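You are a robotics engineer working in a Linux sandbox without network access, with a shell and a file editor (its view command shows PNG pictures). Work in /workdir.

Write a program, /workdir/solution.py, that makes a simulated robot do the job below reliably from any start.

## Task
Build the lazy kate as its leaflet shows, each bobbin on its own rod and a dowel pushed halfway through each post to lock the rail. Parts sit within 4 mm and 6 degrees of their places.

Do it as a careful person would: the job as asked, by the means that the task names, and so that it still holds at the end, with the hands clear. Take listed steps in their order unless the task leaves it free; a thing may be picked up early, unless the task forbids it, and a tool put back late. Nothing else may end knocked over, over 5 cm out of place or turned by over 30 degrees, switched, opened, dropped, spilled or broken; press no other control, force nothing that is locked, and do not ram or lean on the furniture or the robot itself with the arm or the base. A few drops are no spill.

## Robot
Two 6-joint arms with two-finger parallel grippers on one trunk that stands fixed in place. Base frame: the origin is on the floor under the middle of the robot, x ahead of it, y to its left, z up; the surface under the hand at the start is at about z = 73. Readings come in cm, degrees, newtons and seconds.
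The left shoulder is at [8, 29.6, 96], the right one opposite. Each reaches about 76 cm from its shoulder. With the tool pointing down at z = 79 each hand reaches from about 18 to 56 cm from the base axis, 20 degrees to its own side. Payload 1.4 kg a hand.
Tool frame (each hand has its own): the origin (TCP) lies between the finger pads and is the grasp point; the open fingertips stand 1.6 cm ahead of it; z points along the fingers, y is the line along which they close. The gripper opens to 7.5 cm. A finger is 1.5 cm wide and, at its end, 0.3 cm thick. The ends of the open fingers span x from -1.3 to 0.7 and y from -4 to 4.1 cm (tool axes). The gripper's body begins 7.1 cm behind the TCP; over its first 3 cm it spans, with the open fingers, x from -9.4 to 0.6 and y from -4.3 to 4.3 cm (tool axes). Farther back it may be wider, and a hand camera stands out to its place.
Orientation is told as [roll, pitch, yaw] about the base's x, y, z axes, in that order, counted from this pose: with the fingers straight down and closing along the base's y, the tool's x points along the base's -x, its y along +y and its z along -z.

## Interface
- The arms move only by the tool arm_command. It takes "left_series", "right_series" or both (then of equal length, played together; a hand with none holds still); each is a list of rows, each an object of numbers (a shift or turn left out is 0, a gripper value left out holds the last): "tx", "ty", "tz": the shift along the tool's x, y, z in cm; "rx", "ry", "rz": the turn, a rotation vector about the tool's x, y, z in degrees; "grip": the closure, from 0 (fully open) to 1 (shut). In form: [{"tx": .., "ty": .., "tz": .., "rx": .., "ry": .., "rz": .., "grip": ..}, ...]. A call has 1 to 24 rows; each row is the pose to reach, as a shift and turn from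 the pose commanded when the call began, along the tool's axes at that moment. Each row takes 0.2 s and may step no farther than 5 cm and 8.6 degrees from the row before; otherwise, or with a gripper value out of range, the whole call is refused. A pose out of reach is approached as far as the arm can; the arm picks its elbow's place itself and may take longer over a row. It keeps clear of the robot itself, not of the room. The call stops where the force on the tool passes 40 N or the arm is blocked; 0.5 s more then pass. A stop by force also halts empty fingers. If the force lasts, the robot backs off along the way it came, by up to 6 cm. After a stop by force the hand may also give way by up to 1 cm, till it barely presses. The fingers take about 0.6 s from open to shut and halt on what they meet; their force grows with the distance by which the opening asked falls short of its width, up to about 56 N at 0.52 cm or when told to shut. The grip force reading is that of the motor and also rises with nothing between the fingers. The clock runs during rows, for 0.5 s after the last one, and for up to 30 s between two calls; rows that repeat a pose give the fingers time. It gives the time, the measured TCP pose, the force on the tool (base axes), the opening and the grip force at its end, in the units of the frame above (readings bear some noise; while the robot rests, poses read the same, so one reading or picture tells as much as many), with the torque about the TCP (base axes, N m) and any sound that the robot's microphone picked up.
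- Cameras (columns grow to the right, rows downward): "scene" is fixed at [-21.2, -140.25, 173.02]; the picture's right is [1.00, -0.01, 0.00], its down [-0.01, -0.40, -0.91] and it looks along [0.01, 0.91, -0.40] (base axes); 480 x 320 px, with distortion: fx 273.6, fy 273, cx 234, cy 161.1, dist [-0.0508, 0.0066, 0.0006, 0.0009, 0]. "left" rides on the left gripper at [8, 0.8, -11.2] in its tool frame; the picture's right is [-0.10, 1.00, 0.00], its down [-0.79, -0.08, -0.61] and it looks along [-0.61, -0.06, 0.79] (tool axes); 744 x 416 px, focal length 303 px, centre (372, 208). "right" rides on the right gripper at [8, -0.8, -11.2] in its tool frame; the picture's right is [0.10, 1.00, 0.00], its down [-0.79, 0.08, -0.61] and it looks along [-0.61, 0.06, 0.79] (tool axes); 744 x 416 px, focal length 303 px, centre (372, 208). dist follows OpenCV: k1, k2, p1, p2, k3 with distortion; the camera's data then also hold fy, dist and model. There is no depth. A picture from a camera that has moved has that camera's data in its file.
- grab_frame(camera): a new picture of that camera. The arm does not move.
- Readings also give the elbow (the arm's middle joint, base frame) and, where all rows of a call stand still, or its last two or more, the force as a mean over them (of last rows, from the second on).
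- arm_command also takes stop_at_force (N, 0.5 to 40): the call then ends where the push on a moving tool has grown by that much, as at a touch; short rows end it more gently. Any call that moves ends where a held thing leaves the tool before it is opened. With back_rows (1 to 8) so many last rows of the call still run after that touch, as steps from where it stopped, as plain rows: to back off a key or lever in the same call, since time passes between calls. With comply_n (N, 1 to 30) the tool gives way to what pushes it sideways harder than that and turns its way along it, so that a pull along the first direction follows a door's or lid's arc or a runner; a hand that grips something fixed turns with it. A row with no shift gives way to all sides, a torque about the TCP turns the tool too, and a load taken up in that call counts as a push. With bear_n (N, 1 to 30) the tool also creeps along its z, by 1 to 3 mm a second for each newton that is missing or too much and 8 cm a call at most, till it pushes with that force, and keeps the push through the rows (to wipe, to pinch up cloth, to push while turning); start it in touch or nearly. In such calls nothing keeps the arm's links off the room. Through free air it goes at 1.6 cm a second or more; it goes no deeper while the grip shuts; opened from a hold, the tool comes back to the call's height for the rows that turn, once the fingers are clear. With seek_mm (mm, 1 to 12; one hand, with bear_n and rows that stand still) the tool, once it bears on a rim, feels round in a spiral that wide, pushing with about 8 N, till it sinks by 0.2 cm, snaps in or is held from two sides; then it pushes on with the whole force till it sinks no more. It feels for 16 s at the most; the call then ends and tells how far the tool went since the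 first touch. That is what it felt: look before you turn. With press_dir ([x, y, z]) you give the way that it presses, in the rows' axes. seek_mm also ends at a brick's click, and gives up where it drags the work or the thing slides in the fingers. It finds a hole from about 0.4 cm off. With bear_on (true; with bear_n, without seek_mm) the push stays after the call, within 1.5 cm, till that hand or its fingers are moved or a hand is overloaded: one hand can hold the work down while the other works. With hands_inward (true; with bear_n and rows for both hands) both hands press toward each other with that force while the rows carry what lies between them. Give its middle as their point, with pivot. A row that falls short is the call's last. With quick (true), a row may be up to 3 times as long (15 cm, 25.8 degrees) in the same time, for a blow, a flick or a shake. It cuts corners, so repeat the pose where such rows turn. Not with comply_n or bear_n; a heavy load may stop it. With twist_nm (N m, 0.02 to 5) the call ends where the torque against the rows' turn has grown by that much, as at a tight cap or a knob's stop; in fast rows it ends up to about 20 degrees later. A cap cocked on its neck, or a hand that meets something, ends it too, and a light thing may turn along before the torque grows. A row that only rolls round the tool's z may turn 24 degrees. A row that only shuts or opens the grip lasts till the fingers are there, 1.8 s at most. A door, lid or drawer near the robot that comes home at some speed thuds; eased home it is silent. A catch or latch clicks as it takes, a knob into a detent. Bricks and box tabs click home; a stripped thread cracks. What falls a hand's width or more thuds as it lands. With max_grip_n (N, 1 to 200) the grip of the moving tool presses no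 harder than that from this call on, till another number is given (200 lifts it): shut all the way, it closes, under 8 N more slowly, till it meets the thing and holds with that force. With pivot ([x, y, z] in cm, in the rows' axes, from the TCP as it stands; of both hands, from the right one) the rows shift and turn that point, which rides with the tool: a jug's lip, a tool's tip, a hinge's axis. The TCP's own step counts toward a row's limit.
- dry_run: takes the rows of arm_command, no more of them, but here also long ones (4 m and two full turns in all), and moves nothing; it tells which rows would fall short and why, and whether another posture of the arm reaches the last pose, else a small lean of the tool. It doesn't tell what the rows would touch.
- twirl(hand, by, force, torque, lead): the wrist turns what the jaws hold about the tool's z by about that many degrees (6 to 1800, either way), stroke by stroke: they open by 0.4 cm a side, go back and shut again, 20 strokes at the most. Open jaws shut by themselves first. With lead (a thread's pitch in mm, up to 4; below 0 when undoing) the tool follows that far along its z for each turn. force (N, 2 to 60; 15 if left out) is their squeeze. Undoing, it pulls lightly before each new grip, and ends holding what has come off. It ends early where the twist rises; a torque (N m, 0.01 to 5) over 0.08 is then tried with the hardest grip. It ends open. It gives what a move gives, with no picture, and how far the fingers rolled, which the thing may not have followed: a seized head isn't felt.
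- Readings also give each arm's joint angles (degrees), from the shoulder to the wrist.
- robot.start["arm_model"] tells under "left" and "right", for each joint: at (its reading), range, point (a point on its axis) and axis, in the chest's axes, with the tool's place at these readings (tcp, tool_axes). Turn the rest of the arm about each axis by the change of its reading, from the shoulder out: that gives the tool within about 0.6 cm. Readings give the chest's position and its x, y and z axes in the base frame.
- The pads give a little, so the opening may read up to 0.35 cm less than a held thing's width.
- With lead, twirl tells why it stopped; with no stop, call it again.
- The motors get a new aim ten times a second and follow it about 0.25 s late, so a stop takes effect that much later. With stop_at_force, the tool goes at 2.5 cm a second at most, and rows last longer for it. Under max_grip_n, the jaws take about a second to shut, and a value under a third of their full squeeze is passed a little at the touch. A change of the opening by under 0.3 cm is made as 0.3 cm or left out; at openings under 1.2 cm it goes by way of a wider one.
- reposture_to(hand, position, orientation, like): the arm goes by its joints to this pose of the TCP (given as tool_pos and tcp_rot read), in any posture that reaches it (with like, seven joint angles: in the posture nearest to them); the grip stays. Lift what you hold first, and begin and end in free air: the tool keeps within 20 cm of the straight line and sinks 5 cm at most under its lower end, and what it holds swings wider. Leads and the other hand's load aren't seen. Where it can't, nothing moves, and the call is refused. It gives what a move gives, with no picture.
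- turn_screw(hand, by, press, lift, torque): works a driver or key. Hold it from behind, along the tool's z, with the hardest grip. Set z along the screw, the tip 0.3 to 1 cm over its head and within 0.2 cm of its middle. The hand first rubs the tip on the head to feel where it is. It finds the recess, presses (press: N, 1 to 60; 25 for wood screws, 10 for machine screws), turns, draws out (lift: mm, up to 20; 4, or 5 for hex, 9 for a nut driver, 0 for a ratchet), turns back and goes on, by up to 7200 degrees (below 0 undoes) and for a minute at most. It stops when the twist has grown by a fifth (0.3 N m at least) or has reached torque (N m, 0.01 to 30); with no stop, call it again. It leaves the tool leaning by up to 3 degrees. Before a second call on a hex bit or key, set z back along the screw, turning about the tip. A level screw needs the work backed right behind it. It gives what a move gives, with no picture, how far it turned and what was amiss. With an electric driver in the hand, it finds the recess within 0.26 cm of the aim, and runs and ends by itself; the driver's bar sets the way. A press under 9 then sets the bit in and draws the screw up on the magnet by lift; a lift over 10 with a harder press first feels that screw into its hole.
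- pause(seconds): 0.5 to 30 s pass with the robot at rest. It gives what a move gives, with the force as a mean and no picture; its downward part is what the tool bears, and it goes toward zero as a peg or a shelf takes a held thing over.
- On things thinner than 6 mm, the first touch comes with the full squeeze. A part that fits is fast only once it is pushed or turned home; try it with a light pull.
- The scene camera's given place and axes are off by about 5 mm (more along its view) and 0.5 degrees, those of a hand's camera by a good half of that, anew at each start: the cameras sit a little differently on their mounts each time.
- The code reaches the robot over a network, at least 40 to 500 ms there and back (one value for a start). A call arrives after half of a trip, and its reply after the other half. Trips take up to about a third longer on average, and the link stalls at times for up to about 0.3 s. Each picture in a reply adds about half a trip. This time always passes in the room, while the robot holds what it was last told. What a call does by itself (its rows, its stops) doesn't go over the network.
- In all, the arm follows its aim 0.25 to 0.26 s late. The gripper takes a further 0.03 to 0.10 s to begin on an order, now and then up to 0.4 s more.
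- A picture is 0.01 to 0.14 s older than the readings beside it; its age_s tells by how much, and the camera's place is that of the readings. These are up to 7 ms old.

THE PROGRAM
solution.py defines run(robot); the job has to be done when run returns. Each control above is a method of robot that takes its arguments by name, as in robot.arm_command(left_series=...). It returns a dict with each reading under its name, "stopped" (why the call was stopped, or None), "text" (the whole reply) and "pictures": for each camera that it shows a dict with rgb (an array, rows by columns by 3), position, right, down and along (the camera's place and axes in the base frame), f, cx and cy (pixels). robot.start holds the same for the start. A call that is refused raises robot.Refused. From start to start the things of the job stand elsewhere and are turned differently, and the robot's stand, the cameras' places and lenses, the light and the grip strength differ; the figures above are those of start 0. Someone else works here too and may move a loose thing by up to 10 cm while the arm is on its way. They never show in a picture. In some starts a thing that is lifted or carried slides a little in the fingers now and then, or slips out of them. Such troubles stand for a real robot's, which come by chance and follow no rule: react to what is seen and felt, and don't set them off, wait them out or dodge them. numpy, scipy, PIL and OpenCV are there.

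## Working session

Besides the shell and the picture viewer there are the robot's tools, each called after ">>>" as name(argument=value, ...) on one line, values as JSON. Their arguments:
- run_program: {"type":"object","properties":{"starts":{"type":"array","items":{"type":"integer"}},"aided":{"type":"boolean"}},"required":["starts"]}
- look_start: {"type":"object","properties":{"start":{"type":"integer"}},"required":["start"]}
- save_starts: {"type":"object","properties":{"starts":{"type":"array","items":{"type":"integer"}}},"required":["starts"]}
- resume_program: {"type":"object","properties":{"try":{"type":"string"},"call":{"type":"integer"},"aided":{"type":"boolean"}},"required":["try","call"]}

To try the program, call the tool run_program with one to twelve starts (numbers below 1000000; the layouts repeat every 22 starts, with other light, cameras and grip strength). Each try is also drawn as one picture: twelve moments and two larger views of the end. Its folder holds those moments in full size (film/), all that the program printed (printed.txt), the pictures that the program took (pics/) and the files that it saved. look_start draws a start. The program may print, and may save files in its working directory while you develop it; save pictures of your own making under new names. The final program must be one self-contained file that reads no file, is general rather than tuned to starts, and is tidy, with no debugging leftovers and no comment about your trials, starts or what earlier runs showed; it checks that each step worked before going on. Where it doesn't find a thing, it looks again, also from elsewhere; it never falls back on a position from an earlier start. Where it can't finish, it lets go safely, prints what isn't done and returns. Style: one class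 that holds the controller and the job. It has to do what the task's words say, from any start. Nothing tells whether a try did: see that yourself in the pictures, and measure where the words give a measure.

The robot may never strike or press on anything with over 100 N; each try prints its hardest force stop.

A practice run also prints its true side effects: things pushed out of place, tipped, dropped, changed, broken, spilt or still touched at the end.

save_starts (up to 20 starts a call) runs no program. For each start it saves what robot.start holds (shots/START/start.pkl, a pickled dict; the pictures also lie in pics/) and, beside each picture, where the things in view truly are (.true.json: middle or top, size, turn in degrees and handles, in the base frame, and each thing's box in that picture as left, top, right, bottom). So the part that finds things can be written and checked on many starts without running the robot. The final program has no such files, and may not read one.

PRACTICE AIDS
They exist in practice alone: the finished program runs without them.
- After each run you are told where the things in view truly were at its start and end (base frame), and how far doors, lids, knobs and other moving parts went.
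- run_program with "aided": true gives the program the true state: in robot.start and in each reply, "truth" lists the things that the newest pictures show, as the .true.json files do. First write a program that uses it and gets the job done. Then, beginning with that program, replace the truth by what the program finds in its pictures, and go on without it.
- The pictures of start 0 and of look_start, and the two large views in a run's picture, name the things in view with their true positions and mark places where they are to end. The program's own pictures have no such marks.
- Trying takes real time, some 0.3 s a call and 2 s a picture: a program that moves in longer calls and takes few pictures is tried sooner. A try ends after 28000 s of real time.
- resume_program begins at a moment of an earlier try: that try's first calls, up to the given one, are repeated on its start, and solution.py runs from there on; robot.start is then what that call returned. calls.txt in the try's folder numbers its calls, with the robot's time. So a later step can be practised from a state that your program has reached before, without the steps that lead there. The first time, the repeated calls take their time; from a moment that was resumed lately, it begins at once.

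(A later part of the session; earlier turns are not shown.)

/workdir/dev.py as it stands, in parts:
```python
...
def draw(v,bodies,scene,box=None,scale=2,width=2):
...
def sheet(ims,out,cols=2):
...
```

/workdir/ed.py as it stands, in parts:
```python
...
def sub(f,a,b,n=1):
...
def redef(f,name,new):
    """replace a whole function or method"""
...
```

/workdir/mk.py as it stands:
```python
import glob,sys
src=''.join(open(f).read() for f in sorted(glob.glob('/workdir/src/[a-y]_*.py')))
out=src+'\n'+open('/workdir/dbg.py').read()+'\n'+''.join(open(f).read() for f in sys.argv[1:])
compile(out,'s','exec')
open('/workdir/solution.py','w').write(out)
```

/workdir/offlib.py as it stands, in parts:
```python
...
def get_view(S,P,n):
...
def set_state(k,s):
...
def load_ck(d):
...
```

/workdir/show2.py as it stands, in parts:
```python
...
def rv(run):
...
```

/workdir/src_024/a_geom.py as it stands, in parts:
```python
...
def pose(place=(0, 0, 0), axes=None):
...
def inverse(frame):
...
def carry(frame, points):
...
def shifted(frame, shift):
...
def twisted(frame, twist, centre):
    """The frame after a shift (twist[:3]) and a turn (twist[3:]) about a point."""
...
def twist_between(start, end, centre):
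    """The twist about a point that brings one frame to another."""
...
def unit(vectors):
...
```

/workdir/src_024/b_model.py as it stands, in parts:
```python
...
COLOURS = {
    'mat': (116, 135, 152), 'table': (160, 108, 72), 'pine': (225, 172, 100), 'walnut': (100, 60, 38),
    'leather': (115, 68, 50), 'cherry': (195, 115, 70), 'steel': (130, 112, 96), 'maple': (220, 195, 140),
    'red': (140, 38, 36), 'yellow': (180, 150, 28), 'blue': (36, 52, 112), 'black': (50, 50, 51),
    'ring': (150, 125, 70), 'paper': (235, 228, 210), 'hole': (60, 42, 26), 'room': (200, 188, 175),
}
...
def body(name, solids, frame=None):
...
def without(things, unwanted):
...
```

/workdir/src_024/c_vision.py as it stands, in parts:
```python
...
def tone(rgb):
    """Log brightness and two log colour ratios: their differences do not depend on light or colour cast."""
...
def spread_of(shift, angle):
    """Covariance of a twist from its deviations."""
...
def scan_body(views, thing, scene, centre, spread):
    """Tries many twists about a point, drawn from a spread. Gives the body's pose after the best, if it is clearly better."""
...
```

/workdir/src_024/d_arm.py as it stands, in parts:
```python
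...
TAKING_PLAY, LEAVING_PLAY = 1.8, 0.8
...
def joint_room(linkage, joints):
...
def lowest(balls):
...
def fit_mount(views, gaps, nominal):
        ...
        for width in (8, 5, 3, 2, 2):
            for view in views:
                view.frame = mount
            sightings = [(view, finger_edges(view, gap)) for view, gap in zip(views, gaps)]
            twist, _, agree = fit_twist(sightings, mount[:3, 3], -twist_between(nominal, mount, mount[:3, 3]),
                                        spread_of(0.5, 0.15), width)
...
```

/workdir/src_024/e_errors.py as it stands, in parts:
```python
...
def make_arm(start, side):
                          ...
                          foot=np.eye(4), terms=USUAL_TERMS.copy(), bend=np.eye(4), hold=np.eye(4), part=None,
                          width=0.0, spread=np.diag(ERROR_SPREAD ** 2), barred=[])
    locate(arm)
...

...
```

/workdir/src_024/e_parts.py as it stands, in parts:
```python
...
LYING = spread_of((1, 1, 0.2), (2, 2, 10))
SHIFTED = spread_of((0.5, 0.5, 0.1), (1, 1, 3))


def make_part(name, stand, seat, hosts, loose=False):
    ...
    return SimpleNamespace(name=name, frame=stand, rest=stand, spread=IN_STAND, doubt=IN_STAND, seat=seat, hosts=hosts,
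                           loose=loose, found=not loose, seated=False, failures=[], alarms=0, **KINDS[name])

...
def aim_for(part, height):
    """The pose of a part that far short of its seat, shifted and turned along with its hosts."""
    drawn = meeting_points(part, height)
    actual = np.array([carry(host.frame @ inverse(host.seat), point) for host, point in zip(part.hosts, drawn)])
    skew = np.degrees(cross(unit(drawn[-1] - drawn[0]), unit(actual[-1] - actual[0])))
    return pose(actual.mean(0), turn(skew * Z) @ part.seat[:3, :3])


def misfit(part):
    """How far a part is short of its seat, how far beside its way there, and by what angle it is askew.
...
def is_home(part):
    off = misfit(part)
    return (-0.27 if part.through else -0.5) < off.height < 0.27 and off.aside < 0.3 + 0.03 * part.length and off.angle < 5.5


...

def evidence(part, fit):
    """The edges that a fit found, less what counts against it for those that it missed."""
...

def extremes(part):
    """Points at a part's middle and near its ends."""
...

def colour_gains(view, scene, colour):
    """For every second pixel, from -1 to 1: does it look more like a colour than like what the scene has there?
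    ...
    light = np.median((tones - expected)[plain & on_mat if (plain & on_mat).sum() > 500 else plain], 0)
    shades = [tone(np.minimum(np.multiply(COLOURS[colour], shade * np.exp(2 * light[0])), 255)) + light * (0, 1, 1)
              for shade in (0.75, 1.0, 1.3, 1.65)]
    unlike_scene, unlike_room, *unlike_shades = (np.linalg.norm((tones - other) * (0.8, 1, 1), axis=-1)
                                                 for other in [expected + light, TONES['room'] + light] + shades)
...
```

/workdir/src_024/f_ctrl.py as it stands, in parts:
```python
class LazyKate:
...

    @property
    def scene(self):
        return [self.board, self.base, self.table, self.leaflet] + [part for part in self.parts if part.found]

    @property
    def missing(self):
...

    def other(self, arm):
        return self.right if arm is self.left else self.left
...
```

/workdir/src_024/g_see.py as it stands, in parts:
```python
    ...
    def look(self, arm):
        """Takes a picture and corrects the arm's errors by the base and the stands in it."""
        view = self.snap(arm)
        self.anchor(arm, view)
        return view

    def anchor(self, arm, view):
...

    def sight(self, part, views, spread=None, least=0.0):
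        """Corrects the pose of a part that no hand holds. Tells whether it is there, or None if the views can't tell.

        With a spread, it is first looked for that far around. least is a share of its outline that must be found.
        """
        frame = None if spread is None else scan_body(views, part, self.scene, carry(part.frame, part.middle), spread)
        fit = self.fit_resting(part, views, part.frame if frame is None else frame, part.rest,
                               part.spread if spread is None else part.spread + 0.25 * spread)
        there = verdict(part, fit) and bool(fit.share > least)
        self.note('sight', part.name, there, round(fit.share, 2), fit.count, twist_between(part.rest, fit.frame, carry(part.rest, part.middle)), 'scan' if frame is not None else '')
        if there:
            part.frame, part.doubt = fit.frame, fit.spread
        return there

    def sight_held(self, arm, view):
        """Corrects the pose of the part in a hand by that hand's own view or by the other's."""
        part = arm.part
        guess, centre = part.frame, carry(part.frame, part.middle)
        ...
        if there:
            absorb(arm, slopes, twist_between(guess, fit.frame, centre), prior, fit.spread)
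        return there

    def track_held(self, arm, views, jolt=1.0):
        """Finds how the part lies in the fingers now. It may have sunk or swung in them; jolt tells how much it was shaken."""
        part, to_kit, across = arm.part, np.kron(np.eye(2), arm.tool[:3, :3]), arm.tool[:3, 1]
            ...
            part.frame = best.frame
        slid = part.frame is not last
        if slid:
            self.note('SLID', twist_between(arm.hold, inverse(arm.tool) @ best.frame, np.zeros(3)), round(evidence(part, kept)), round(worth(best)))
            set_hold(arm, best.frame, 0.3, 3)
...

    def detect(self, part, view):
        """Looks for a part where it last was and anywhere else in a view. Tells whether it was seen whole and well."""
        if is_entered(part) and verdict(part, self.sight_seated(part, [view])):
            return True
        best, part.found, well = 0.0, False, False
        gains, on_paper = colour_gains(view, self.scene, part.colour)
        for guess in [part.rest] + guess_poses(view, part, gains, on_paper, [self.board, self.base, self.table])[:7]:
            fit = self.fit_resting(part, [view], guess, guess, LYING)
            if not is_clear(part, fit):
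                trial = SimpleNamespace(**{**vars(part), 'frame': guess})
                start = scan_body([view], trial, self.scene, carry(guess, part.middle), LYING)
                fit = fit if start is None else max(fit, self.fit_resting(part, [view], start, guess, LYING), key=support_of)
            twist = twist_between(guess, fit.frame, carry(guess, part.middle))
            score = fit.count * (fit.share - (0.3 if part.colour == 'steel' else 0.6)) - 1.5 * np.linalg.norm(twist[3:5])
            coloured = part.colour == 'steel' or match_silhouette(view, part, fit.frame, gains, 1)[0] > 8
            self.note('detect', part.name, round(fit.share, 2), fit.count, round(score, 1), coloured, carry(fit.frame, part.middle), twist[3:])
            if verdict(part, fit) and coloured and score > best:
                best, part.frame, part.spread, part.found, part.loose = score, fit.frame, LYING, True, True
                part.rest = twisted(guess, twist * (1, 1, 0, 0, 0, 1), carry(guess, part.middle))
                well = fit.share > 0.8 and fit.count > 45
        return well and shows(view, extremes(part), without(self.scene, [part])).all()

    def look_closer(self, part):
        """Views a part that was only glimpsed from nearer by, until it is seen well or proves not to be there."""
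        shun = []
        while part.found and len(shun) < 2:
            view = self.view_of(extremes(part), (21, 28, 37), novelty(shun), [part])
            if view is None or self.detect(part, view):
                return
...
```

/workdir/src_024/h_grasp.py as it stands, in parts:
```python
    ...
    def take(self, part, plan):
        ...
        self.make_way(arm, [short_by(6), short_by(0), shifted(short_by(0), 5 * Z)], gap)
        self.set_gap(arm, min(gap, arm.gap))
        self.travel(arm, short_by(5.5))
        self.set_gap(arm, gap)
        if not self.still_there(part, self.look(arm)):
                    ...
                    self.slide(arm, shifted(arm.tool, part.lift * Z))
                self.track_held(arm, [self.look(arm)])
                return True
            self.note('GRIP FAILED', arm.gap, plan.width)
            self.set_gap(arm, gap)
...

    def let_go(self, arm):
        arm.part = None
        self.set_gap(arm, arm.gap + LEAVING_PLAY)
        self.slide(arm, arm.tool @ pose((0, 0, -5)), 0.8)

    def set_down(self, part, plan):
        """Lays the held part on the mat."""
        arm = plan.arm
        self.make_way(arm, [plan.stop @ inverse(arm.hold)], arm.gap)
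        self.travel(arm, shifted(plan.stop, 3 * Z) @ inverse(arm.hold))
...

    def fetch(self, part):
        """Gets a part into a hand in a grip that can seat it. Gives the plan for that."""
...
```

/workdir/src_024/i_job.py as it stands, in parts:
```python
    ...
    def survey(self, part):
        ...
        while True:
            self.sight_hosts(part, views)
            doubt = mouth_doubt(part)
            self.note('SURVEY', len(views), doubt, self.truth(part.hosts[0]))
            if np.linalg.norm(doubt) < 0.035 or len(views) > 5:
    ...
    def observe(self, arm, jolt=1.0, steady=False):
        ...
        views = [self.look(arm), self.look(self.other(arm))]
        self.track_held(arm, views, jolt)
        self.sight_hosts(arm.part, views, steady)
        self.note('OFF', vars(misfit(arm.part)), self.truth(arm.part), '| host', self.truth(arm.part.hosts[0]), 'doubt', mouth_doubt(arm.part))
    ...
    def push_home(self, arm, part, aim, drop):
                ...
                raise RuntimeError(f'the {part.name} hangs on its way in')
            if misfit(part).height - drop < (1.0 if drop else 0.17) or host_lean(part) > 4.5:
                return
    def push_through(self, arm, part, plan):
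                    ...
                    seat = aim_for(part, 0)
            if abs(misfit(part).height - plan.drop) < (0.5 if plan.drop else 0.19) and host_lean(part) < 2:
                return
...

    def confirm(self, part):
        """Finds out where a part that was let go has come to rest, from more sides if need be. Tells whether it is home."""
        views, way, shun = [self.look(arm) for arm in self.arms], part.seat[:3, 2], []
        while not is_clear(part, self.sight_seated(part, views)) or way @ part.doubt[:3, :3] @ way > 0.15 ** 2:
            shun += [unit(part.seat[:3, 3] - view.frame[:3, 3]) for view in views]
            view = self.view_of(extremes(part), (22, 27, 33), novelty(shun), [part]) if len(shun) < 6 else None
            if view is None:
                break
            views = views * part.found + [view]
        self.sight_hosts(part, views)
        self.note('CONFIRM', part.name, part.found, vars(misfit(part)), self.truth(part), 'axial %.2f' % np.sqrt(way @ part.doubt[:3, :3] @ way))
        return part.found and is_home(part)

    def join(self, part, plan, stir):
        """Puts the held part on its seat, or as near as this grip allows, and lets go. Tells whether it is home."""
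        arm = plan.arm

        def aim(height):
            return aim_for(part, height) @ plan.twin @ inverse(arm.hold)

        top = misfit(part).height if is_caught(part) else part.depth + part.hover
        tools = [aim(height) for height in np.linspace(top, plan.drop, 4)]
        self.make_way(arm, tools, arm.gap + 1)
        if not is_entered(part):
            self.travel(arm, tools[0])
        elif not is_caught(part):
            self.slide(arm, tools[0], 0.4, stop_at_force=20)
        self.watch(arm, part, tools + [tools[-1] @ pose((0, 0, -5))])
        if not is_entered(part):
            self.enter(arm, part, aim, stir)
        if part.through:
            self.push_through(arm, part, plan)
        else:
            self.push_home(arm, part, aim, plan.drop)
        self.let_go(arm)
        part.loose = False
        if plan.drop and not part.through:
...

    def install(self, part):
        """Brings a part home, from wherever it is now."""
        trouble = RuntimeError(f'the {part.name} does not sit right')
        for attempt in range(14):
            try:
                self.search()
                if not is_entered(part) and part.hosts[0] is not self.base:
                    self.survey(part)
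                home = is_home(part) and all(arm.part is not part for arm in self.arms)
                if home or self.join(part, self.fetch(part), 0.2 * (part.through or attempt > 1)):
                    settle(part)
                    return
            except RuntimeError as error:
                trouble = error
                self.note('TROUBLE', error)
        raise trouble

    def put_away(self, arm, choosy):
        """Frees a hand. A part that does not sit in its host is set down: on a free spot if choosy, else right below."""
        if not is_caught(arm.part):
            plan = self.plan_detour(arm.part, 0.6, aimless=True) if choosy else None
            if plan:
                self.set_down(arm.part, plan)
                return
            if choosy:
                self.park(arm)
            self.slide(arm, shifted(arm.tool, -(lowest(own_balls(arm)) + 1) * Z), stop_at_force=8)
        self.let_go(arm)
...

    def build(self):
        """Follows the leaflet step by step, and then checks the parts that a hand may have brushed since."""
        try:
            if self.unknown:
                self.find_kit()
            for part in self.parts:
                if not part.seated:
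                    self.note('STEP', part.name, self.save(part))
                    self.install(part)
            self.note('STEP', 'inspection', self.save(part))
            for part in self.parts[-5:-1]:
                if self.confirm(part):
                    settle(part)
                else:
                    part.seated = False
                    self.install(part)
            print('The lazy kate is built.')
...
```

```bash
cd /workdir && cat ed.py && cat > p1.py <<'E'
exec(open('/workdir/ed.py').read())
# colours
sub('e_parts','''    shades = [tone(np.minimum(np.multiply(COLOURS[colour], shade * np.exp(2 * light[0])), 255)) + light * (0, 1, 1)
              for shade in (0.75, 1.0, 1.3, 1.65)]
''','''    shades = [tone(exposed(COLOURS[colour], shade * np.exp(2 * light[0]))) + light * (0, 1, 1)
              for shade in (0.75, 1.0, 1.25, 1.5, 1.75)]
''')
sub('e_parts','''def colour_gains(''','''def exposed(rgb, gain):
    """A colour in brighter or dimmer light. Near the top of its range a camera washes it out."""
    rgb = np.multiply(rgb, gain)
    return 255 - np.maximum(255 - rgb, 10) * np.clip(1.8 - rgb.max() / 250, 0.6, 1)


def colour_gains(''')
sub('e_parts','''SHIFTED = spread_of((0.5, 0.5, 0.1), (1, 1, 3))
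''','''SHIFTED = spread_of((0.5, 0.5, 0.1), (1, 1, 3))
TUMBLED = spread_of((1, 1, 0.8), 18)
''')
sub('e_parts','''def evidence(part, fit):''','''def is_absent(fit):
    """Whether a fit shows beyond doubt that a part is not there."""
    return fit.count >= 30 and fit.share < 0.15


def evidence(part, fit):''')
sub('e_parts','''seated=False, failures=[], alarms=0, **KINDS[name])''','''seated=False, attempts=0, failures=[], alarms=0,
                           **KINDS[name])''')
sub('e_parts','''    return (-0.27 if part.through else -0.5) < off.height < 0.27 and off.aside < 0.3 + 0.03 * part.length and off.angle < 5.5
''','''    low, high = (-0.2, 0.2) if part.through else (-0.5, 0.3 - off.rise)
    return low < off.height < high and off.aside < 0.3 + 0.03 * part.length and off.angle < 5.5
''')
sub('e_parts','''    """The pose of a part that far short of its seat, shifted and turned along with its hosts."""
    drawn = meeting_points(part, height)
    actual = np.array([carry(host.frame @ inverse(host.seat), point) for host, point in zip(part.hosts, drawn)])
''','''    """The pose of a part that far short of its seat, shifted and turned along with its hosts.

    Along its way in it follows them by half, so that it ends near both their middle and its place as drawn.
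    """
    drawn, way = meeting_points(part, height), part.seat[:3, 2]
    actual = np.array([carry(host.frame @ inverse(host.seat), point) for host, point in zip(part.hosts, drawn)])
    actual -= np.outer((actual - drawn) @ way, way) / 2
''')
# seeing
sub('g_see','''        view = self.snap(arm)
        self.anchor(arm, view)
        return view
''','''        arm.view = self.snap(arm)
        self.anchor(arm, arm.view)
        return arm.view
''')
sub('e_errors','barred=[])','barred=[], view=None)')
redef('g_see','sight','''    def sight(self, part, views, spread=None, least=0.0):
        """Corrects the pose of a part that no hand holds. Tells whether it is there, or None if the views can't tell.

        With a spread, it is also looked for that far around. least is a share of its outline that must be found.
        """
        if spread is None:
            fit = self.fit_resting(part, views, part.frame, part.rest, part.spread)
        else:
            starts = [scan_body(views, part, self.scene, carry(part.frame, part.middle), spread), part.frame, part.rest]
            fit = max((self.fit_resting(part, views, start, part.rest, part.spread + 0.25 * spread)
                       for start in starts if start is not None), key=support_of)
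        there = verdict(part, fit) and bool(fit.share > least)
        self.note('sight', part.name, there, round(fit.share, 2), fit.count, twist_between(part.rest, fit.frame, carry(part.rest, part.middle)))
        if there:
            part.frame, part.doubt = fit.frame, fit.spread
        return there
''')
sub('g_see','''            absorb(arm, slopes, twist_between(guess, fit.frame, centre), prior, fit.spread)
        return there
''','''            absorb(arm, slopes, twist_between(guess, fit.frame, centre), prior, fit.spread)
        return fit
''')
sub('g_see','''        """Corrects the pose of the part in a hand by that hand's own view or by the other's."""''','''        """Corrects the pose of the part in a hand by that hand's own view or by the other's. Gives the fit."""''')
sub('g_see','''        """Finds how the part lies in the fingers now. It may have sunk or swung in them; jolt tells how much it was shaken."""''','''        """Finds how the part lies in the fingers now, and tells whether that worked.

        It may have sunk or swung in them; jolt tells how much it was shaken.
        """''')
sub('g_see','''        slid = part.frame is not last
        if slid:
''','''        if part.frame is not last:
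''')
sub('g_see','''        for view in views:
            self.sight_held(arm, view)
        return slid
''','''        fits = [self.sight_held(arm, view) for view in views]
        return any(verdict(part, fit) for fit in fits) or not any(map(is_absent, fits))

    def fit_loose(self, part, view, guess, spread):
        """Fits a part near a guess, and if that leaves a doubt looks for it as far around as a spread allows."""
        fit = self.fit_resting(part, [view], guess, guess, spread)
        if is_clear(part, fit):
            return fit
        start = scan_body([view], body(part.name, part.solids, guess), without(self.scene, [part]), carry(guess, part.middle), spread)
        return fit if start is None else max(fit, self.fit_resting(part, [view], start, guess, spread), key=support_of)
''')
redef('g_see','detect','''    def detect(self, part, view):
        """Looks for a part where it last was and anywhere else in a view. Tells whether it was seen whole and well.

        It is taken to lie level unless only a tilt, as against a stand, explains what the view shows.
        """
        if is_entered(part) and verdict(part, self.sight_seated(part, [view])):
            return True
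        best, part.found, well = 0.0, False, False
        gains, on_paper = colour_gains(view, self.scene, part.colour)
        balls, others = shape_balls(part.solids), [other for other in self.parts if other.found]
        guesses = [guess for guess in guess_poses(view, part, gains, on_paper, [self.board, self.base, self.table])
                   if clearance(place_balls(guess, balls), others) > -0.3]
        for guess, tilted in [(guess, False) for guess in [part.rest] + guesses[:7]] + [(guess, True) for guess in guesses[:3]]:
            if tilted and well:
                break
            fit, centre = self.fit_loose(part, view, guess, TUMBLED if tilted else LYING), carry(guess, part.middle)
            twist = twist_between(guess, fit.frame, centre)
            score = fit.count * (fit.share - (0.3 if part.colour == 'steel' else 0.6))
            score -= 2 + 0.14 * fit.count if tilted else 1.5 * np.linalg.norm(twist[3:5])
            coloured = part.colour == 'steel' or match_silhouette(view, part, fit.frame, gains, 1)[0] > 8
            room = clearance(place_balls(fit.frame, balls), without(self.scene, [part]) if tilted else others)
            self.note('detect', part.name, 'tilted' * tilted, round(fit.share, 2), fit.count, round(score, 1), coloured, round(room, 2), carry(fit.frame, part.middle), twist[3:])
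            if verdict(part, fit) and coloured and room > -0.3 - 0.3 * tilted and score > best:
                best, part.frame, part.found, part.loose = score, fit.frame, True, True
                part.rest = fit.frame if tilted else twisted(guess, twist * (1, 1, 0, 0, 0, 1), centre)
                part.spread, well = 0.2 * TUMBLED if tilted else LYING, fit.share > 0.8 and fit.count > 45
        return well and shows(view, extremes(part), without(self.scene, [part])).all()
''')
# controller
redef('f_ctrl','command','''    def take_in(self, reply):
        for arm in self.arms:
            arm.gap = reply[arm.side + '_finger_gap']
            follow(arm, read_pose(reply, arm.side))

    def command(self, arm, rows, **options):
        """Sends rows to one arm, and checks that what is held still is. Gives the reason of a stop, if any."""
        try:
            reply = self.robot.arm_command(**{arm.side + '_series': rows}, **options)
        except self.robot.Refused as refusal:
            raise RuntimeError(f'a move was refused: {refusal}') from refusal
        self.take_in(reply)
        self.trace(arm, rows, options, reply)
        for each in self.arms:
            if each.part and not grips_width(each, each.width):
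                self.take_in(self.robot.pause(seconds=1.5))
                part, each.width = each.part, each.gap + 0.1
                if each.gap < 0.25:
                    each.part, part.found = None, False
                raise RuntimeError(f'the {part.name} slipped in the {each.side} hand')
        return reply['stopped']
''')
sub('f_ctrl','''    def other(self, arm):''','''    @property
    def unseated(self):
        return [part for part in self.parts if not part.seated]

    def other(self, arm):''')
sub('h_grasp','''        self.set_gap(arm, min(gap, arm.gap))
        self.travel(arm, short_by(5.5))
''','''        if gap < arm.gap and self.room_for(arm, arm.joints, gap) < 1:
            self.park(arm)
        self.set_gap(arm, min(gap, arm.gap))
        self.travel(arm, short_by(5.5))
''')
sub('h_grasp','''                self.track_held(arm, [self.look(arm)])
                return True
''','''                self.check_hold(arm, [self.look(arm)])
                return True
''')
redef('h_grasp','let_go','''    def let_go(self, arm):
        """Opens the fingers a little and draws them back until they are clear."""
        arm.part = None
        self.set_gap(arm, arm.gap + LEAVING_PLAY)
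        tools = np.array([arm.tool @ pose((0, 0, -back)) for back in (5.5, 6.5, 7.5)])
        joints = joints_for(arm, tools)
        room = np.minimum(self.room_for(arm, joints, arm.gap), 2.0) - 10 * (joint_room(arm.linkage, joints) < 3)
        self.slide(arm, tools[np.argmax(room)], 0.8)
''')
sub('h_grasp','''    def fetch(self, part):''','''    def put_away(self, arm, choosy=True):
        """Frees a hand. A part that does not sit in its host is set down: on a free spot if choosy, else right below."""
        if not is_caught(arm.part):
            plan = self.plan_detour(arm.part, 0.6, aimless=True) if choosy else None
            if plan:
                self.set_down(arm.part, plan)
                return
            if choosy:
                self.park(arm)
            self.slide(arm, shifted(arm.tool, -(lowest(own_balls(arm)) + 1) * Z), stop_at_force=8)
            arm.part.found = False
        self.let_go(arm)

    def check_hold(self, arm, views, jolt=1.0):
        """Tracks the held part. If it lies in the fingers in no way that can be made out, it is put away to be taken anew."""
        part = arm.part
        if not self.track_held(arm, views, jolt):
            self.put_away(arm)
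            part.found = False
            raise RuntimeError(f'the {part.name} was lost from sight in the {arm.side} hand')

    def fetch(self, part):''')
# job
sub('i_job','''        self.track_held(arm, views, jolt)
''','''        self.check_hold(arm, views, jolt)
''')
sub('i_job','''            self.sight_hosts(part, views)
            doubt = mouth_doubt(part)
''','''            self.audit(part.hosts, views)
            self.sight_hosts(part, views)
            doubt = mouth_doubt(part)
''')
sub('i_job','''< (1.0 if drop else 0.17) or host_lean(part) > 4.5:''','''< (1.0 if drop else 0.17 + 0.12 * attempt) or host_lean(part) > 4.5:''')
sub('i_job','''< (0.5 if plan.drop else 0.19) and''','''< (0.5 if plan.drop else 0.11 + 0.02 * attempt) and''')
redef('i_job','confirm','''    def confirm(self, part):
        """Finds out where a part that was let go has come to rest, from more sides if need be. Tells whether it is home.

        A part that has no stop is always measured from the side as well.
        """
        views, way, shun = [self.look(arm) for arm in self.arms], part.seat[:3, 2], []
        while True:
            sure = is_clear(part, self.sight_seated(part, views)) and way @ part.doubt[:3, :3] @ way < 0.15 ** 2
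            measure = part.through and abs(misfit(part).height) < 0.6
            if sure and (shun or not measure) or len(shun) > 3:
                break
            shun += [unit(part.seat[:3, 3] - view.frame[:3, 3]) for view in views]
            merit = broadside(way) if sure else novelty(shun)
            view = self.view_of(extremes(part), (18, 22, 27, 33), merit, [part])
            if view is None:
                break
            views = views * part.found + [view]
        self.sight_hosts(part, views)
        self.note('CONFIRM', part.name, part.found, vars(misfit(part)), self.truth(part), 'axial %.2f' % np.sqrt(way @ part.doubt[:3, :3] @ way))
        return part.found and is_home(part)

    def recheck(self, part):
        """Takes a part that was seated for unseated unless it is seen to be home still."""
        part.seated = False
        if self.confirm(part):
            settle(part)

    def audit(self, parts, views):
        """Makes sure that the seated ones among some parts have not been knocked from their places."""
        for part in parts:
            if part.seated and is_absent(self.fit_resting(part, views, part.frame, part.rest, part.spread)):
                self.note('AUDIT', part.name)
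                self.recheck(part)
                if not part.seated:
                    raise RuntimeError(f'the {part.name} has come out again')
''')
sub('e_parts','''def extremes(part):''','''def broadside(way):
    """A merit of lines of sight: square to a way."""
    return lambda rays: -8 * np.abs(rays @ way)


def extremes(part):''')
redef('i_job','install','''    def install(self, part):
        """Makes one attempt to bring a part home, from wherever it is now."""
        for arm in self.arms:
            if arm.part and arm.part is not part:
                self.put_away(arm)
        self.search()
        if not is_entered(part) and part.hosts[0] is not self.base:
            self.survey(part)
        home = is_home(part) and all(arm.part is not part for arm in self.arms)
        if not home and not self.join(part, self.fetch(part), 0.2 * (part.through or part.attempts > 2)):
            raise RuntimeError(f'the {part.name} does not sit right')
        settle(part)
        self.audit(without(self.parts, [part]), [arm.view for arm in self.arms])

    def assemble(self):
        """Fits the parts in the leaflet's order, and goes back to any that has come out again."""
        while self.unseated:
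            part = self.unseated[0]
            part.attempts += 1
            self.note('STEP' if part.attempts == 1 else 'AGAIN', part.name, self.save(part) if part.attempts == 1 else '')
            try:
                self.install(part)
            except RuntimeError as error:
                self.note('TROUBLE', error)
                if part.attempts > 15:
                    raise
''')
redef('i_job','put_away','')
redef('i_job','build','''    def build(self):
        """Follows the leaflet step by step, and then checks the parts that a hand may have brushed since."""
        try:
            if self.unknown:
                self.find_kit()
            self.assemble()
            self.note('STEP', 'inspection', self.save(None))
            for part in self.parts[-5:-1]:
                self.recheck(part)
                self.assemble()
            print('The lazy kate is built.')
        except RuntimeError as error:
            print(f'Stopped because {error}. Not fitted:', ', '.join(part.name for part in self.unseated))
        finally:
            self.leave()
''')
E
python p1.py && python mk.py && sed -n '/def install/,$p' src/i_job.py && grep -n "def room_for" -A6 src/f_ctrl.py && cat t15.py t16.py
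```

```text
import re
def sub(f,a,b,n=1):
    f='/workdir/src/'+f+'.py'; s=open(f).read(); assert s.count(a)>=1,(f,a); open(f,'w').write(s.replace(a,b,n))
def redef(f,name,new):
    """replace a whole function or method"""
    f='/workdir/src/'+f+'.py'; s=open(f).read()
    m=re.search(r'^( *)def '+name+r'\(.*?\n(?=\n*(?:\1[^ \n]|[^ \n]|\Z))',s,re.S|re.M); assert m,name
    open(f,'w').write(s[:m.start()]+new.strip('\n')+'\n'+s[m.end():] if new else s[:m.start()]+s[m.end():].lstrip('\n'))
    def install(self, part):
        """Makes one attempt to bring a part home, from wherever it is now."""
        for arm in self.arms:
            if arm.part and arm.part is not part:
                self.put_away(arm)
        self.search()
        if not is_entered(part) and part.hosts[0] is not self.base:
            self.survey(part)
        home = is_home(part) and all(arm.part is not part for arm in self.arms)
        if not home and not self.join(part, self.fetch(part), 0.2 * (part.through or part.attempts > 2)):
            raise RuntimeError(f'the {part.name} does not sit right')
        settle(part)
        self.audit(without(self.parts, [part]), [arm.view for arm in self.arms])

    def assemble(self):
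        """Fits the parts in the leaflet's order, and goes back to any that has come out again."""
        while self.unseated:
            part = self.unseated[0]
            part.attempts += 1
            self.note('STEP' if part.attempts == 1 else 'AGAIN', part.name, self.save(part) if part.attempts == 1 else '')
            try:
                self.install(part)
            except RuntimeError as error:
                self.note('TROUBLE', error)
                if part.attempts > 15:
                    raise

    def leave(self):
        """Sets down what is still held and takes both hands away."""
        for attempt in range(4):
            for arm in sorted(self.arms, key=lambda arm: (not arm.part, -arm.tool[2, 3])):
                try:
                    if arm.part:
                        self.put_away(arm, attempt < 2)
                    self.park(arm)
                except RuntimeError as error:
                    print(f'The {arm.side} hand is not clear yet: {error}.')

    def build(self):
        """Follows the leaflet step by step, and then checks the parts that a hand may have brushed since."""
        try:
            if self.unknown:
                self.find_kit()
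            self.assemble()
            self.note('STEP', 'inspection', self.save(None))
            for part in self.parts[-5:-1]:
                self.recheck(part)
                self.assemble()
            print('The lazy kate is built.')
        except RuntimeError as error:
            print(f'Stopped because {error}. Not fitted:', ', '.join(part.name for part in self.unseated))
        finally:
            self.leave()


101:    def room_for(self, arm, joints, gap, skip=(), load=None):
102-        """For each posture, the clearance of an arm, and of a load, from the things and from postures that proved barred."""
103-        things = without(self.scene, [*skip, arm.part]) + self.unknown + [body('trunk', TRUNK, arm.foot)]
104-        barred = [np.linalg.norm((joints - posture) * JOINT_LEVERS, axis=-1) - 2 for posture in arm.barred]
105-        return np.min([clearance(arm_balls(arm, joints, gap, load), things)] + barred, 0)
106-
107-    def waypoints(self, arm, ends, count):
# detection over the early views of runs, against the places finally known
exec(open('/workdir/offlib.py').read())
LazyKate.note=lambda s,*a:None
for run in sys.argv[2:]:
    d,S,P=run_views(run); k=load_ck(d)
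    fin=[s for s in S if all(f for _,f in s['parts'])][0]
    for s in [s for s in S if s['n']<=fin['n']][:int(sys.argv[1])]:
        v,_=get_view(S,P,s['n']); v.arm=k.left if s['side']=='left' else k.right; out=''; t0=time.process_time()
        for i in (8,9,10,11,14):
            set_state(k,fin); p=k.parts[i]; true=carry(p.frame,p.middle); ax=p.frame[:3,2]; vis=shows(v,extremes(p),without(k.scene,[p])).mean()
            for j in (8,9,10,11,14):
                if j>=i: k.parts[j].found=False
            p.rest=p.frame=pose((0,50,0)); sc=k.detect(p,v)
            e=np.linalg.norm(carry(p.frame,p.middle)-true)
            if p.found or vis>0.3: out+=f' | {p.name[:4]} vis{vis:.1f} '+(f"err {e:.1f} s{sc:.0f}"+('!' if e>1 or abs(ax@p.frame[:3,2])<0.9 else '') if p.found else 'MISS')
        print(run[4:],s['n'],out,'%.1fs'%(time.process_time()-t0))
# kinematic dry run of the whole job: no vision, arms follow exactly
exec(open('/workdir/offlib.py').read())
class K(LazyKate):
    def play(s,arm,postures,rest=1,**o):
        s.rows+=len(postures); s.calls+=1
        J=np.array(postures); sl=joint_room(arm.linkage,J).min()
        if sl<0: s.log.append(f'LIMIT {arm.side} {sl:.0f} {s.cur.name}')
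        put(arm,tool_at(arm,postures[-1]))
    def command(s,arm,rows,**o):
        if 'grip' in rows[0]:
            g=(1-rows[0]['grip'])*7.5; arm.gap=g if g>0.01 else s.w
    def look(s,arm): s.looks+=1; return SimpleNamespace(arm=arm,frame=arm.tool@arm.camera)
    def track_held(s,*a): return True
    def sight(s,*a): return True
    def sight_hosts(s,part,views,steady=False):
        for h in part.hosts: h.doubt=spread_of((0.01,0.01,0.01),0.01) if len(views)>2 else h.spread
    def sight_seated(s,part,views): part.doubt=spread_of(.01,.01); return SimpleNamespace(share=1,count=100)
    def take(s,part,plan): s.w=plan.width; return LazyKate.take(s,part,plan)
    def note(s,*a):
        if a[0]=='STEP': s.cur=s.nxt
        if a[0]=='TROUBLE' or (a[0]=='route' and (a[2]>30 or a[3]>45)): s.log.append(f'{s.cur.name} {a}')
    def save(s,p): s.nxt=p
    def truth(s,p): return ''
for n in map(int,sys.argv[1:]):
    k=layout(n); k.__class__=K; k.rows=k.calls=k.looks=0; k.log=[]; t0=time.process_time(); k.cur=k.parts[0]
    for a in k.arms: k.park(a)
    k.build(); print(n,'rows',k.rows,'calls',k.calls,'looks',k.looks,'cpu %.0f'%(time.process_time()-t0),*k.log,sep=' | ')
```

```bash
cd /workdir && python - <<'E'
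exec(open('/workdir/ed.py').read())
sub('g_see',"coloured and room > -0.3 - 0.3 * tilted and score > best","coloured and (abs(room) < 0.6 if tilted else room > -0.3) and score > best")
E
python mk.py; cat > t25.py <<'E'
exec(open('/workdir/show2.py').read().split("if __name__")[0])
run,i=sys.argv[1],int(sys.argv[2]); d,S,P=rv(run); k=load_ck(d); ims=[]
LazyKate.note=lambda s,*a: print('   ',*a) if a[0]=='detect' and a[3]>0.6 else None
for n in map(int,sys.argv[3:]):
    v,s=get_view(S,P,n); set_state(k,s); v.arm=k.left if s['side']=='left' else k.right
    p=k.parts[i]; p.found=False; p.rest=p.frame=pose((0,55,0)); t0=time.process_time()
    w=k.detect(p,v); print(n,p.found,w,carry(p.frame,p.middle),p.frame[:3,2],'%.1fs'%(time.process_time()-t0))
    ims.append(draw(v,[p] if p.found else [k.base],k.scene,(0,0,744,416),1))
sheet(ims,'v/m.png',2)
E
python t25.py 024_start11 7 267 271; python t25.py 024_start13 8 12 50 53 65 77 149; python t25.py 024_start11 7 267 270 271; grep -i "washer" runs/024_start11/*.txt | grep -v notes | head -5
```

```text
    detect washer tilted 0.92 40 5.4 True -0.67 [-1.23 29.62  0.54] [-30.33  -9.28  -3.8 ]
    detect washer tilted 0.87 38 2.9 True -0.65 [-1.23 29.6   0.56] [-29.74 -10.42  -6.76]
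267 False False [ 0.   55.    0.25] [0. 0. 1.] 0.3s
271 False False [ 0.   55.    0.25] [0. 0. 1.] 0.1s
    detect yellow bobbin  0.63 99 1.9 True 6.0 [-12.33 -50.61   1.7 ] [ 0.48 -0.11 -1.87]
    detect yellow bobbin  0.63 99 1.9 True 6.0 [-12.31 -50.64   1.69] [ 0.48 -0.11  8.08]
    detect yellow bobbin tilted 0.63 97 -12.8 True -0.27 [-12.26 -50.71   1.65] [ 0.71  1.68 -1.92]
    detect yellow bobbin tilted 0.64 94 -11.6 True -0.37 [-12.19 -50.85   1.54] [0.92 2.11 7.97]
12 True False [-12.33 -50.61   1.7 ] [-0.21 -0.98 -0.01] 1.3s
    detect yellow bobbin  0.82 100 20.6 True 6.0 [-12.29 -50.68   2.04] [ 0.9  -0.18 -1.39]
    detect yellow bobbin  0.83 101 22.1 True 6.0 [-12.29 -50.68   2.03] [ 0.82 -0.17  8.55]
50 True False [-12.29 -50.68   2.03] [-0.2  -0.98 -0.01] 0.3s
    detect yellow bobbin  0.87 180 48.4 True 6.0 [-12.34 -50.49   1.67] [-0.37  0.08 -1.98]
    detect yellow bobbin  0.87 180 48.4 True 6.0 [-12.34 -50.48   1.67] [-0.36  0.08 -1.98]
    detect yellow bobbin  0.87 180 48.4 True 6.0 [-12.34 -50.49   1.67] [-0.37  0.09  8.02]
    detect yellow bobbin  0.87 180 48.4 True 6.0 [-12.34 -50.49   1.67] [ -0.37   0.08 -11.98]
53 True True [-12.34 -50.49   1.67] [-0.21 -0.98  0.01] 0.6s
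    detect yellow bobbin  0.89 111 31.7 True 6.0 [-12.36 -50.5    1.71] [-0.46  0.1  -2.26]
    detect yellow bobbin  0.91 110 33.1 True 6.0 [-12.36 -50.51   1.71] [-0.58  0.13  7.68]
65 True True [-12.36 -50.51   1.71] [-0.21 -0.98  0.01] 0.3s
    detect yellow bobbin  0.84 164 38.0 True 6.0 [-12.35 -50.52   1.66] [ 1.02 -0.21 -1.72]
    detect yellow bobbin  0.84 163 37.7 True 6.0 [-12.35 -50.52   1.66] [ 1.01 -0.21  8.29]
77 True True [-12.35 -50.52   1.66] [-0.2  -0.98 -0.02] 0.3s
    detect yellow bobbin  0.87 163 43.4 True 6.0 [-12.42 -50.57   1.78] [-0.51  0.11 -1.96]
    detect yellow bobbin  0.87 163 42.4 True 6.0 [-12.42 -50.58   1.78] [-0.5   0.1  -1.97]
    detect yellow bobbin  0.85 163 39.4 True 6.0 [-12.42 -50.57   1.78] [ -0.5    0.1  -11.97]
    detect yellow bobbin  0.85 163 40.4 True 6.0 [-12.42 -50.57   1.78] [ -0.5    0.1  -11.96]
149 True True [-12.42 -50.57   1.78] [-0.21 -0.98  0.01] 0.6s
    detect washer tilted 0.92 40 5.4 True -0.67 [-1.23 29.62  0.54] [-30.33  -9.28  -3.8 ]
    detect washer tilted 0.87 38 2.9 True -0.65 [-1.23 29.6   0.56] [-29.74 -10.42  -6.76]
267 False False [ 0.   55.    0.25] [0. 0. 1.] 0.2s
270 False False [ 0.   55.    0.25] [0. 0. 1.] 0.2s
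271 False False [ 0.   55.    0.25] [0. 0. 1.] 0.1s
```

View /workdir/v/m.png

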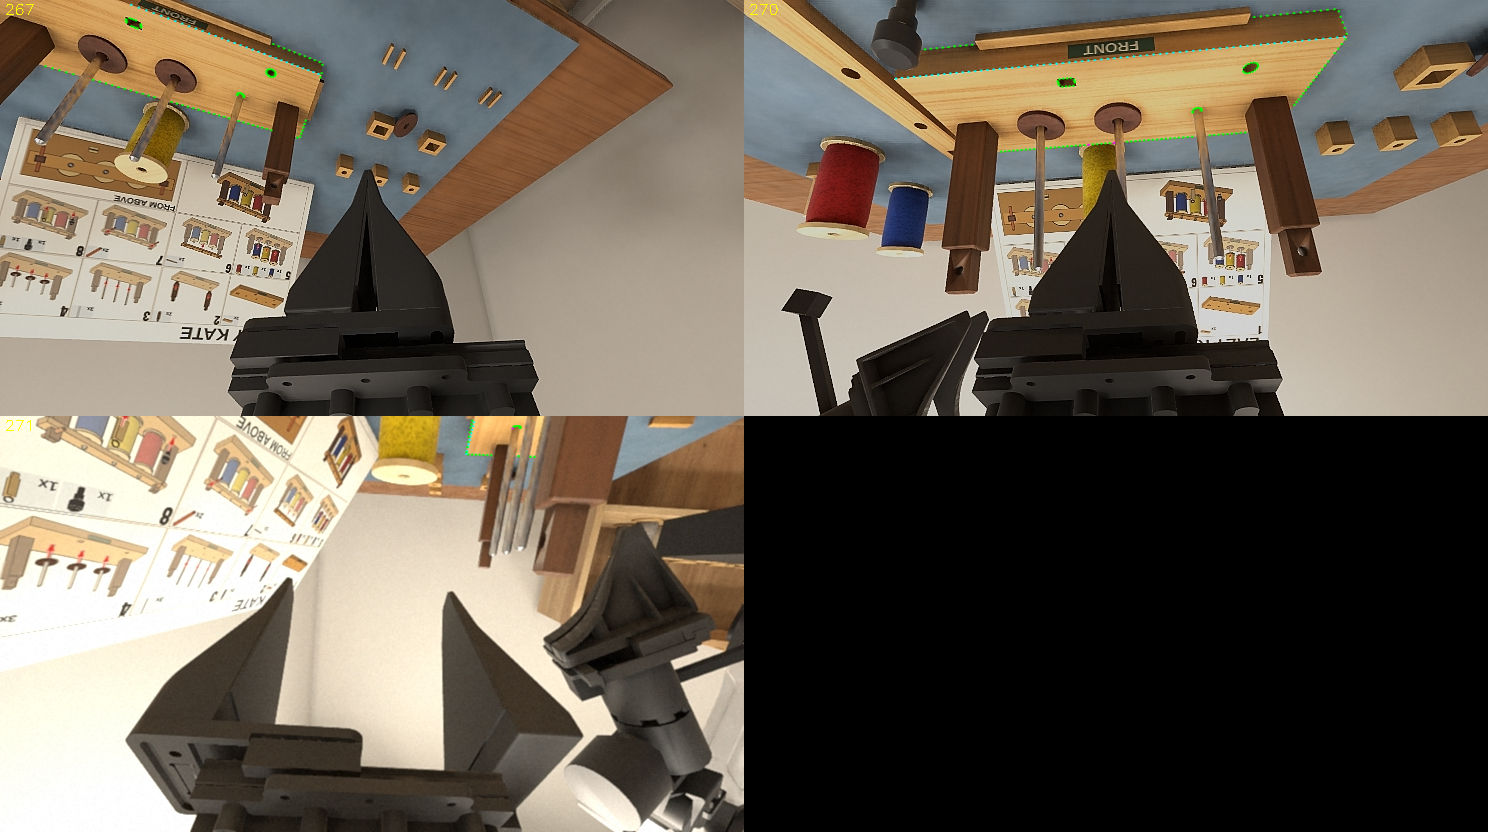

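```bash
cd /workdir && python - <<'E'
exec(open('/workdir/ed.py').read())
sub('g_see','''    def detect(self, part, view):''','''    def fit_tilted(self, part, view, guess):
        """Fits a part that may lean any way. One view hardly tells its distance, so it is put where it first meets a thing."""
        fit = self.fit_loose(part, view, guess, TUMBLED)
        ray = unit(carry(fit.frame, part.middle) - view.frame[:3, 3])
        frames = np.array([shifted(fit.frame, ray * step) for step in np.arange(-3, 3, 0.1)])
        rooms = clearance(place_balls(frames, shape_balls(part.solids)), without(self.scene, [part]))
        resting = frames[np.argmax(rooms < 0)]
        return self.fit_resting(part, [view], resting, resting, spread_of(0.1, 4))

    def detect(self, part, view):''')
sub('g_see','''            fit, centre = self.fit_loose(part, view, guess, TUMBLED if tilted else LYING), carry(guess, part.middle)
''','''            fit = self.fit_tilted(part, view, guess) if tilted else self.fit_loose(part, view, guess, LYING)
            centre = carry(guess, part.middle)
''')
sub('g_see','''            room = clearance(place_balls(fit.frame, balls), without(self.scene, [part]) if tilted else others)
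''','''            room = clearance(place_balls(fit.frame, balls), others)
''')
sub('g_see',"coloured and (abs(room) < 0.6 if tilted else room > -0.3) and score > best","coloured and room > -0.3 and score > best")
E
python mk.py; python t25.py 024_start11 7 267; time python t15.py 6 024_start1 024_start13 024_start16 024_start8 024_start9 024_start17 023_start12 022_start10
```

```text
    detect washer tilted 0.86 43 3.2 True 6.0 [-1.74 29.27  1.19] [-31.42  -9.97  -3.69]
    detect washer tilted 0.88 43 4.2 True 6.0 [-1.75 29.26  1.21] [-31.01 -10.79  -6.75]
267 True False [-1.75 29.26  1.21] [-0.15  0.52  0.84] 0.3s
start1 8  | yell vis0.6 err 0.3 s0 | blue vis0.6 err 0.1 s0 | rail vis0.0 err 5.2 s0! | peg vis1.0 err 0.0 s0 2.4s
start1 10  | yell vis1.0 err 0.0 s1 | blue vis1.0 err 0.1 s1 2.4s
start1 12  | yell vis0.6 err 0.1 s0 | blue vis1.0 err 0.0 s1 | rail vis0.6 err 0.3 s0 2.9s
start1 14  | blue vis0.6 err 0.6 s0 | rail vis1.0 err 0.0 s1 2.0s
start1 16  | yell vis0.2 err 0.2 s0 | blue vis0.4 err 0.0 s0 | rail vis0.4 MISS | peg vis1.0 err 0.2 s0 2.1s
start1 18  | yell vis1.0 err 0.2 s1 | blue vis0.4 err 0.2 s0 | peg vis1.0 err 0.0 s0 3.0s
start13 8  | blue vis0.6 err 0.0 s0 | red  vis1.0 err 0.0 s1 1.5s
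start13 10  | blue vis1.0 err 0.0 s1 1.0s
start13 12  | yell vis0.8 err 0.3 s0 | blue vis0.0 err 1.2 s0! | red  vis0.4 err 0.1 s0 | rail vis0.6 err 0.1 s0 | peg vis1.0 err 0.1 s0 4.1s
start13 14  | blue vis0.0 err 0.6 s0 | rail vis1.0 err 0.0 s1 3.7s
start13 15  | yell vis0.8 MISS | blue vis0.0 err 1.2 s0! | rail vis0.6 err 0.1 s0 | peg vis1.0 err 0.1 s0 4.3s
start13 17  | rail vis0.4 err 0.5 s0 | peg vis1.0 err 0.0 s0 3.5s
start16 8  | yell vis1.0 err 0.0 s1 | blue vis1.0 err 0.3 s0 | peg vis1.0 err 0.2 s0 2.3s
start16 9  | yell vis1.0 err 0.0 s1 | blue vis1.0 err 0.3 s0 | peg vis1.0 err 0.1 s0 2.3s
start16 11  | yell vis1.0 err 0.2 s1 | blue vis1.0 err 0.0 s1 | red  vis1.0 err 0.5 s1 | rail vis0.0 err 1.6 s0! 2.5s
start16 13  | yell vis1.0 err 0.4 s1 | blue vis0.4 MISS | red  vis1.0 err 0.8 s0 | peg vis1.0 err 0.5 s0 4.5s
start16 15  | yell vis1.0 err 0.2 s1 | peg vis1.0 err 0.0 s0 3.2s
start16 17  | yell vis0.6 err 0.3 s0 | blue vis0.0 err 0.2 s0 | red  vis1.0 err 0.0 s1 | rail vis0.6 err 0.0 s0 4.1s
start8 8  | yell vis0.8 MISS | blue vis1.0 err 0.0 s1 | red  vis1.0 err 0.1 s0 2.6s
start8 10  | yell vis0.6 MISS | blue vis1.0 err 0.1 s1 | red  vis1.0 err 0.0 s1 | peg vis0.4 MISS 2.1s
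start8 12  | blue vis1.0 err 0.3 s1 | rail vis0.6 err 0.0 s0 | peg vis1.0 err 0.3 s0 3.7s
start8 14  | yell vis0.4 err 0.5 s0 | blue vis0.4 err 0.6 s0 | rail vis1.0 err 0.0 s1 | peg vis0.4 MISS 2.6s
start8 16  | yell vis0.8 err 0.4 s0 | blue vis1.0 MISS | rail vis0.4 MISS | peg vis1.0 err 0.1 s0 3.1s
start8 18  | yell vis0.6 err 0.5 s0 | rail vis0.4 err 0.3 s0 | peg vis1.0 err 0.0 s0 4.4s
start9 8  | yell vis0.4 err 0.2 s0 | red  vis1.0 err 0.0 s1 | peg vis1.0 err 0.1 s0 2.5s
start9 10  | yell vis1.0 err 0.0 s1 1.1s
start9 12  | blue vis1.0 err 0.5 s1 | rail vis0.4 err 0.5 s0 | peg vis1.0 err 0.1 s0 3.5s
start9 14  | rail vis0.6 err 6.9 s0! | peg vis1.0 err 0.0 s0 3.2s
start9 16  | yell vis0.0 err 0.3 s0 | blue vis1.0 err 0.0 s0 | rail vis0.6 err 0.0 s0 | peg vis1.0 MISS 4.7s
start9 17  | yell vis0.0 err 0.3 s0 | blue vis1.0 err 0.0 s0 | rail vis0.6 err 0.0 s0 | peg vis1.0 MISS 4.5s
start17 8  | yell vis0.8 err 0.1 s0 | blue vis0.6 err 0.1 s0 | red  vis1.0 err 0.0 s1 | rail vis0.0 err 0.7 s0 2.7s
start17 10  | yell vis1.0 err 0.0 s1 | blue vis1.0 err 0.1 s1 2.3s
start17 12  | yell vis1.0 err 0.1 s1 | blue vis1.0 err 0.0 s1 3.6s
start17 14  | red  vis0.0 err 0.1 s0 | rail vis1.0 err 0.0 s1 1.9s
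start17 16  | blue vis0.8 err 0.4 s0 | red  vis1.0 err 0.4 s1 | rail vis0.4 err 0.3 s0 5.3s
start17 18  | blue vis0.0 err 0.4 s0 | red  vis0.8 err 0.2 s0 | peg vis1.0 err 0.0 s0 4.4s
start12 8  | yell vis1.0 err 0.0 s1 | blue vis0.6 err 0.2 s0 | red  vis1.0 err 0.0 s1 | peg vis1.0 err 0.1 s0 3.6s
start12 10  | yell vis0.4 err 0.3 s0 | blue vis1.0 err 0.1 s1 | red  vis1.0 err 0.4 s0 | peg vis1.0 err 0.1 s0 4.6s
start12 12  | yell vis1.0 err 0.3 s0 | rail vis0.6 MISS | peg vis1.0 err 0.1 s0 3.3s
start12 14  | yell vis0.8 err 0.2 s0 | rail vis0.4 MISS | peg vis1.0 err 0.0 s0 3.5s
start12 16  | yell vis0.2 err 0.1 s0 | rail vis1.0 err 0.0 s1 | peg vis1.0 err 0.2 s0 3.2s
start12 19  1.1s
start10 8  | yell vis0.0 err 0.3 s0 | blue vis1.0 err 0.0 s1 | rail vis0.4 err 0.4 s0 | peg vis1.0 err 0.0 s0 3.1s
start10 10  | yell vis1.0 err 0.2 s0 | blue vis0.6 err 0.2 s0 2.6s
start10 12  | yell vis1.0 err 0.1 s1 | blue vis0.8 err 0.3 s0 1.2s
start10 14  | blue vis0.0 err 1.2 s0! | red  vis0.0 err 3.2 s0! | rail vis0.6 err 0.1 s0 5.1s
start10 16  | red  vis1.0 err 0.0 s1 | rail vis0.4 MISS | peg vis1.0 err 0.6 s0 2.8s
start10 18  | rail vis0.4 err 1.2 s0! 2.1s
real	1m52.686s
user	2m24.701s
sys	0m2.528s
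```

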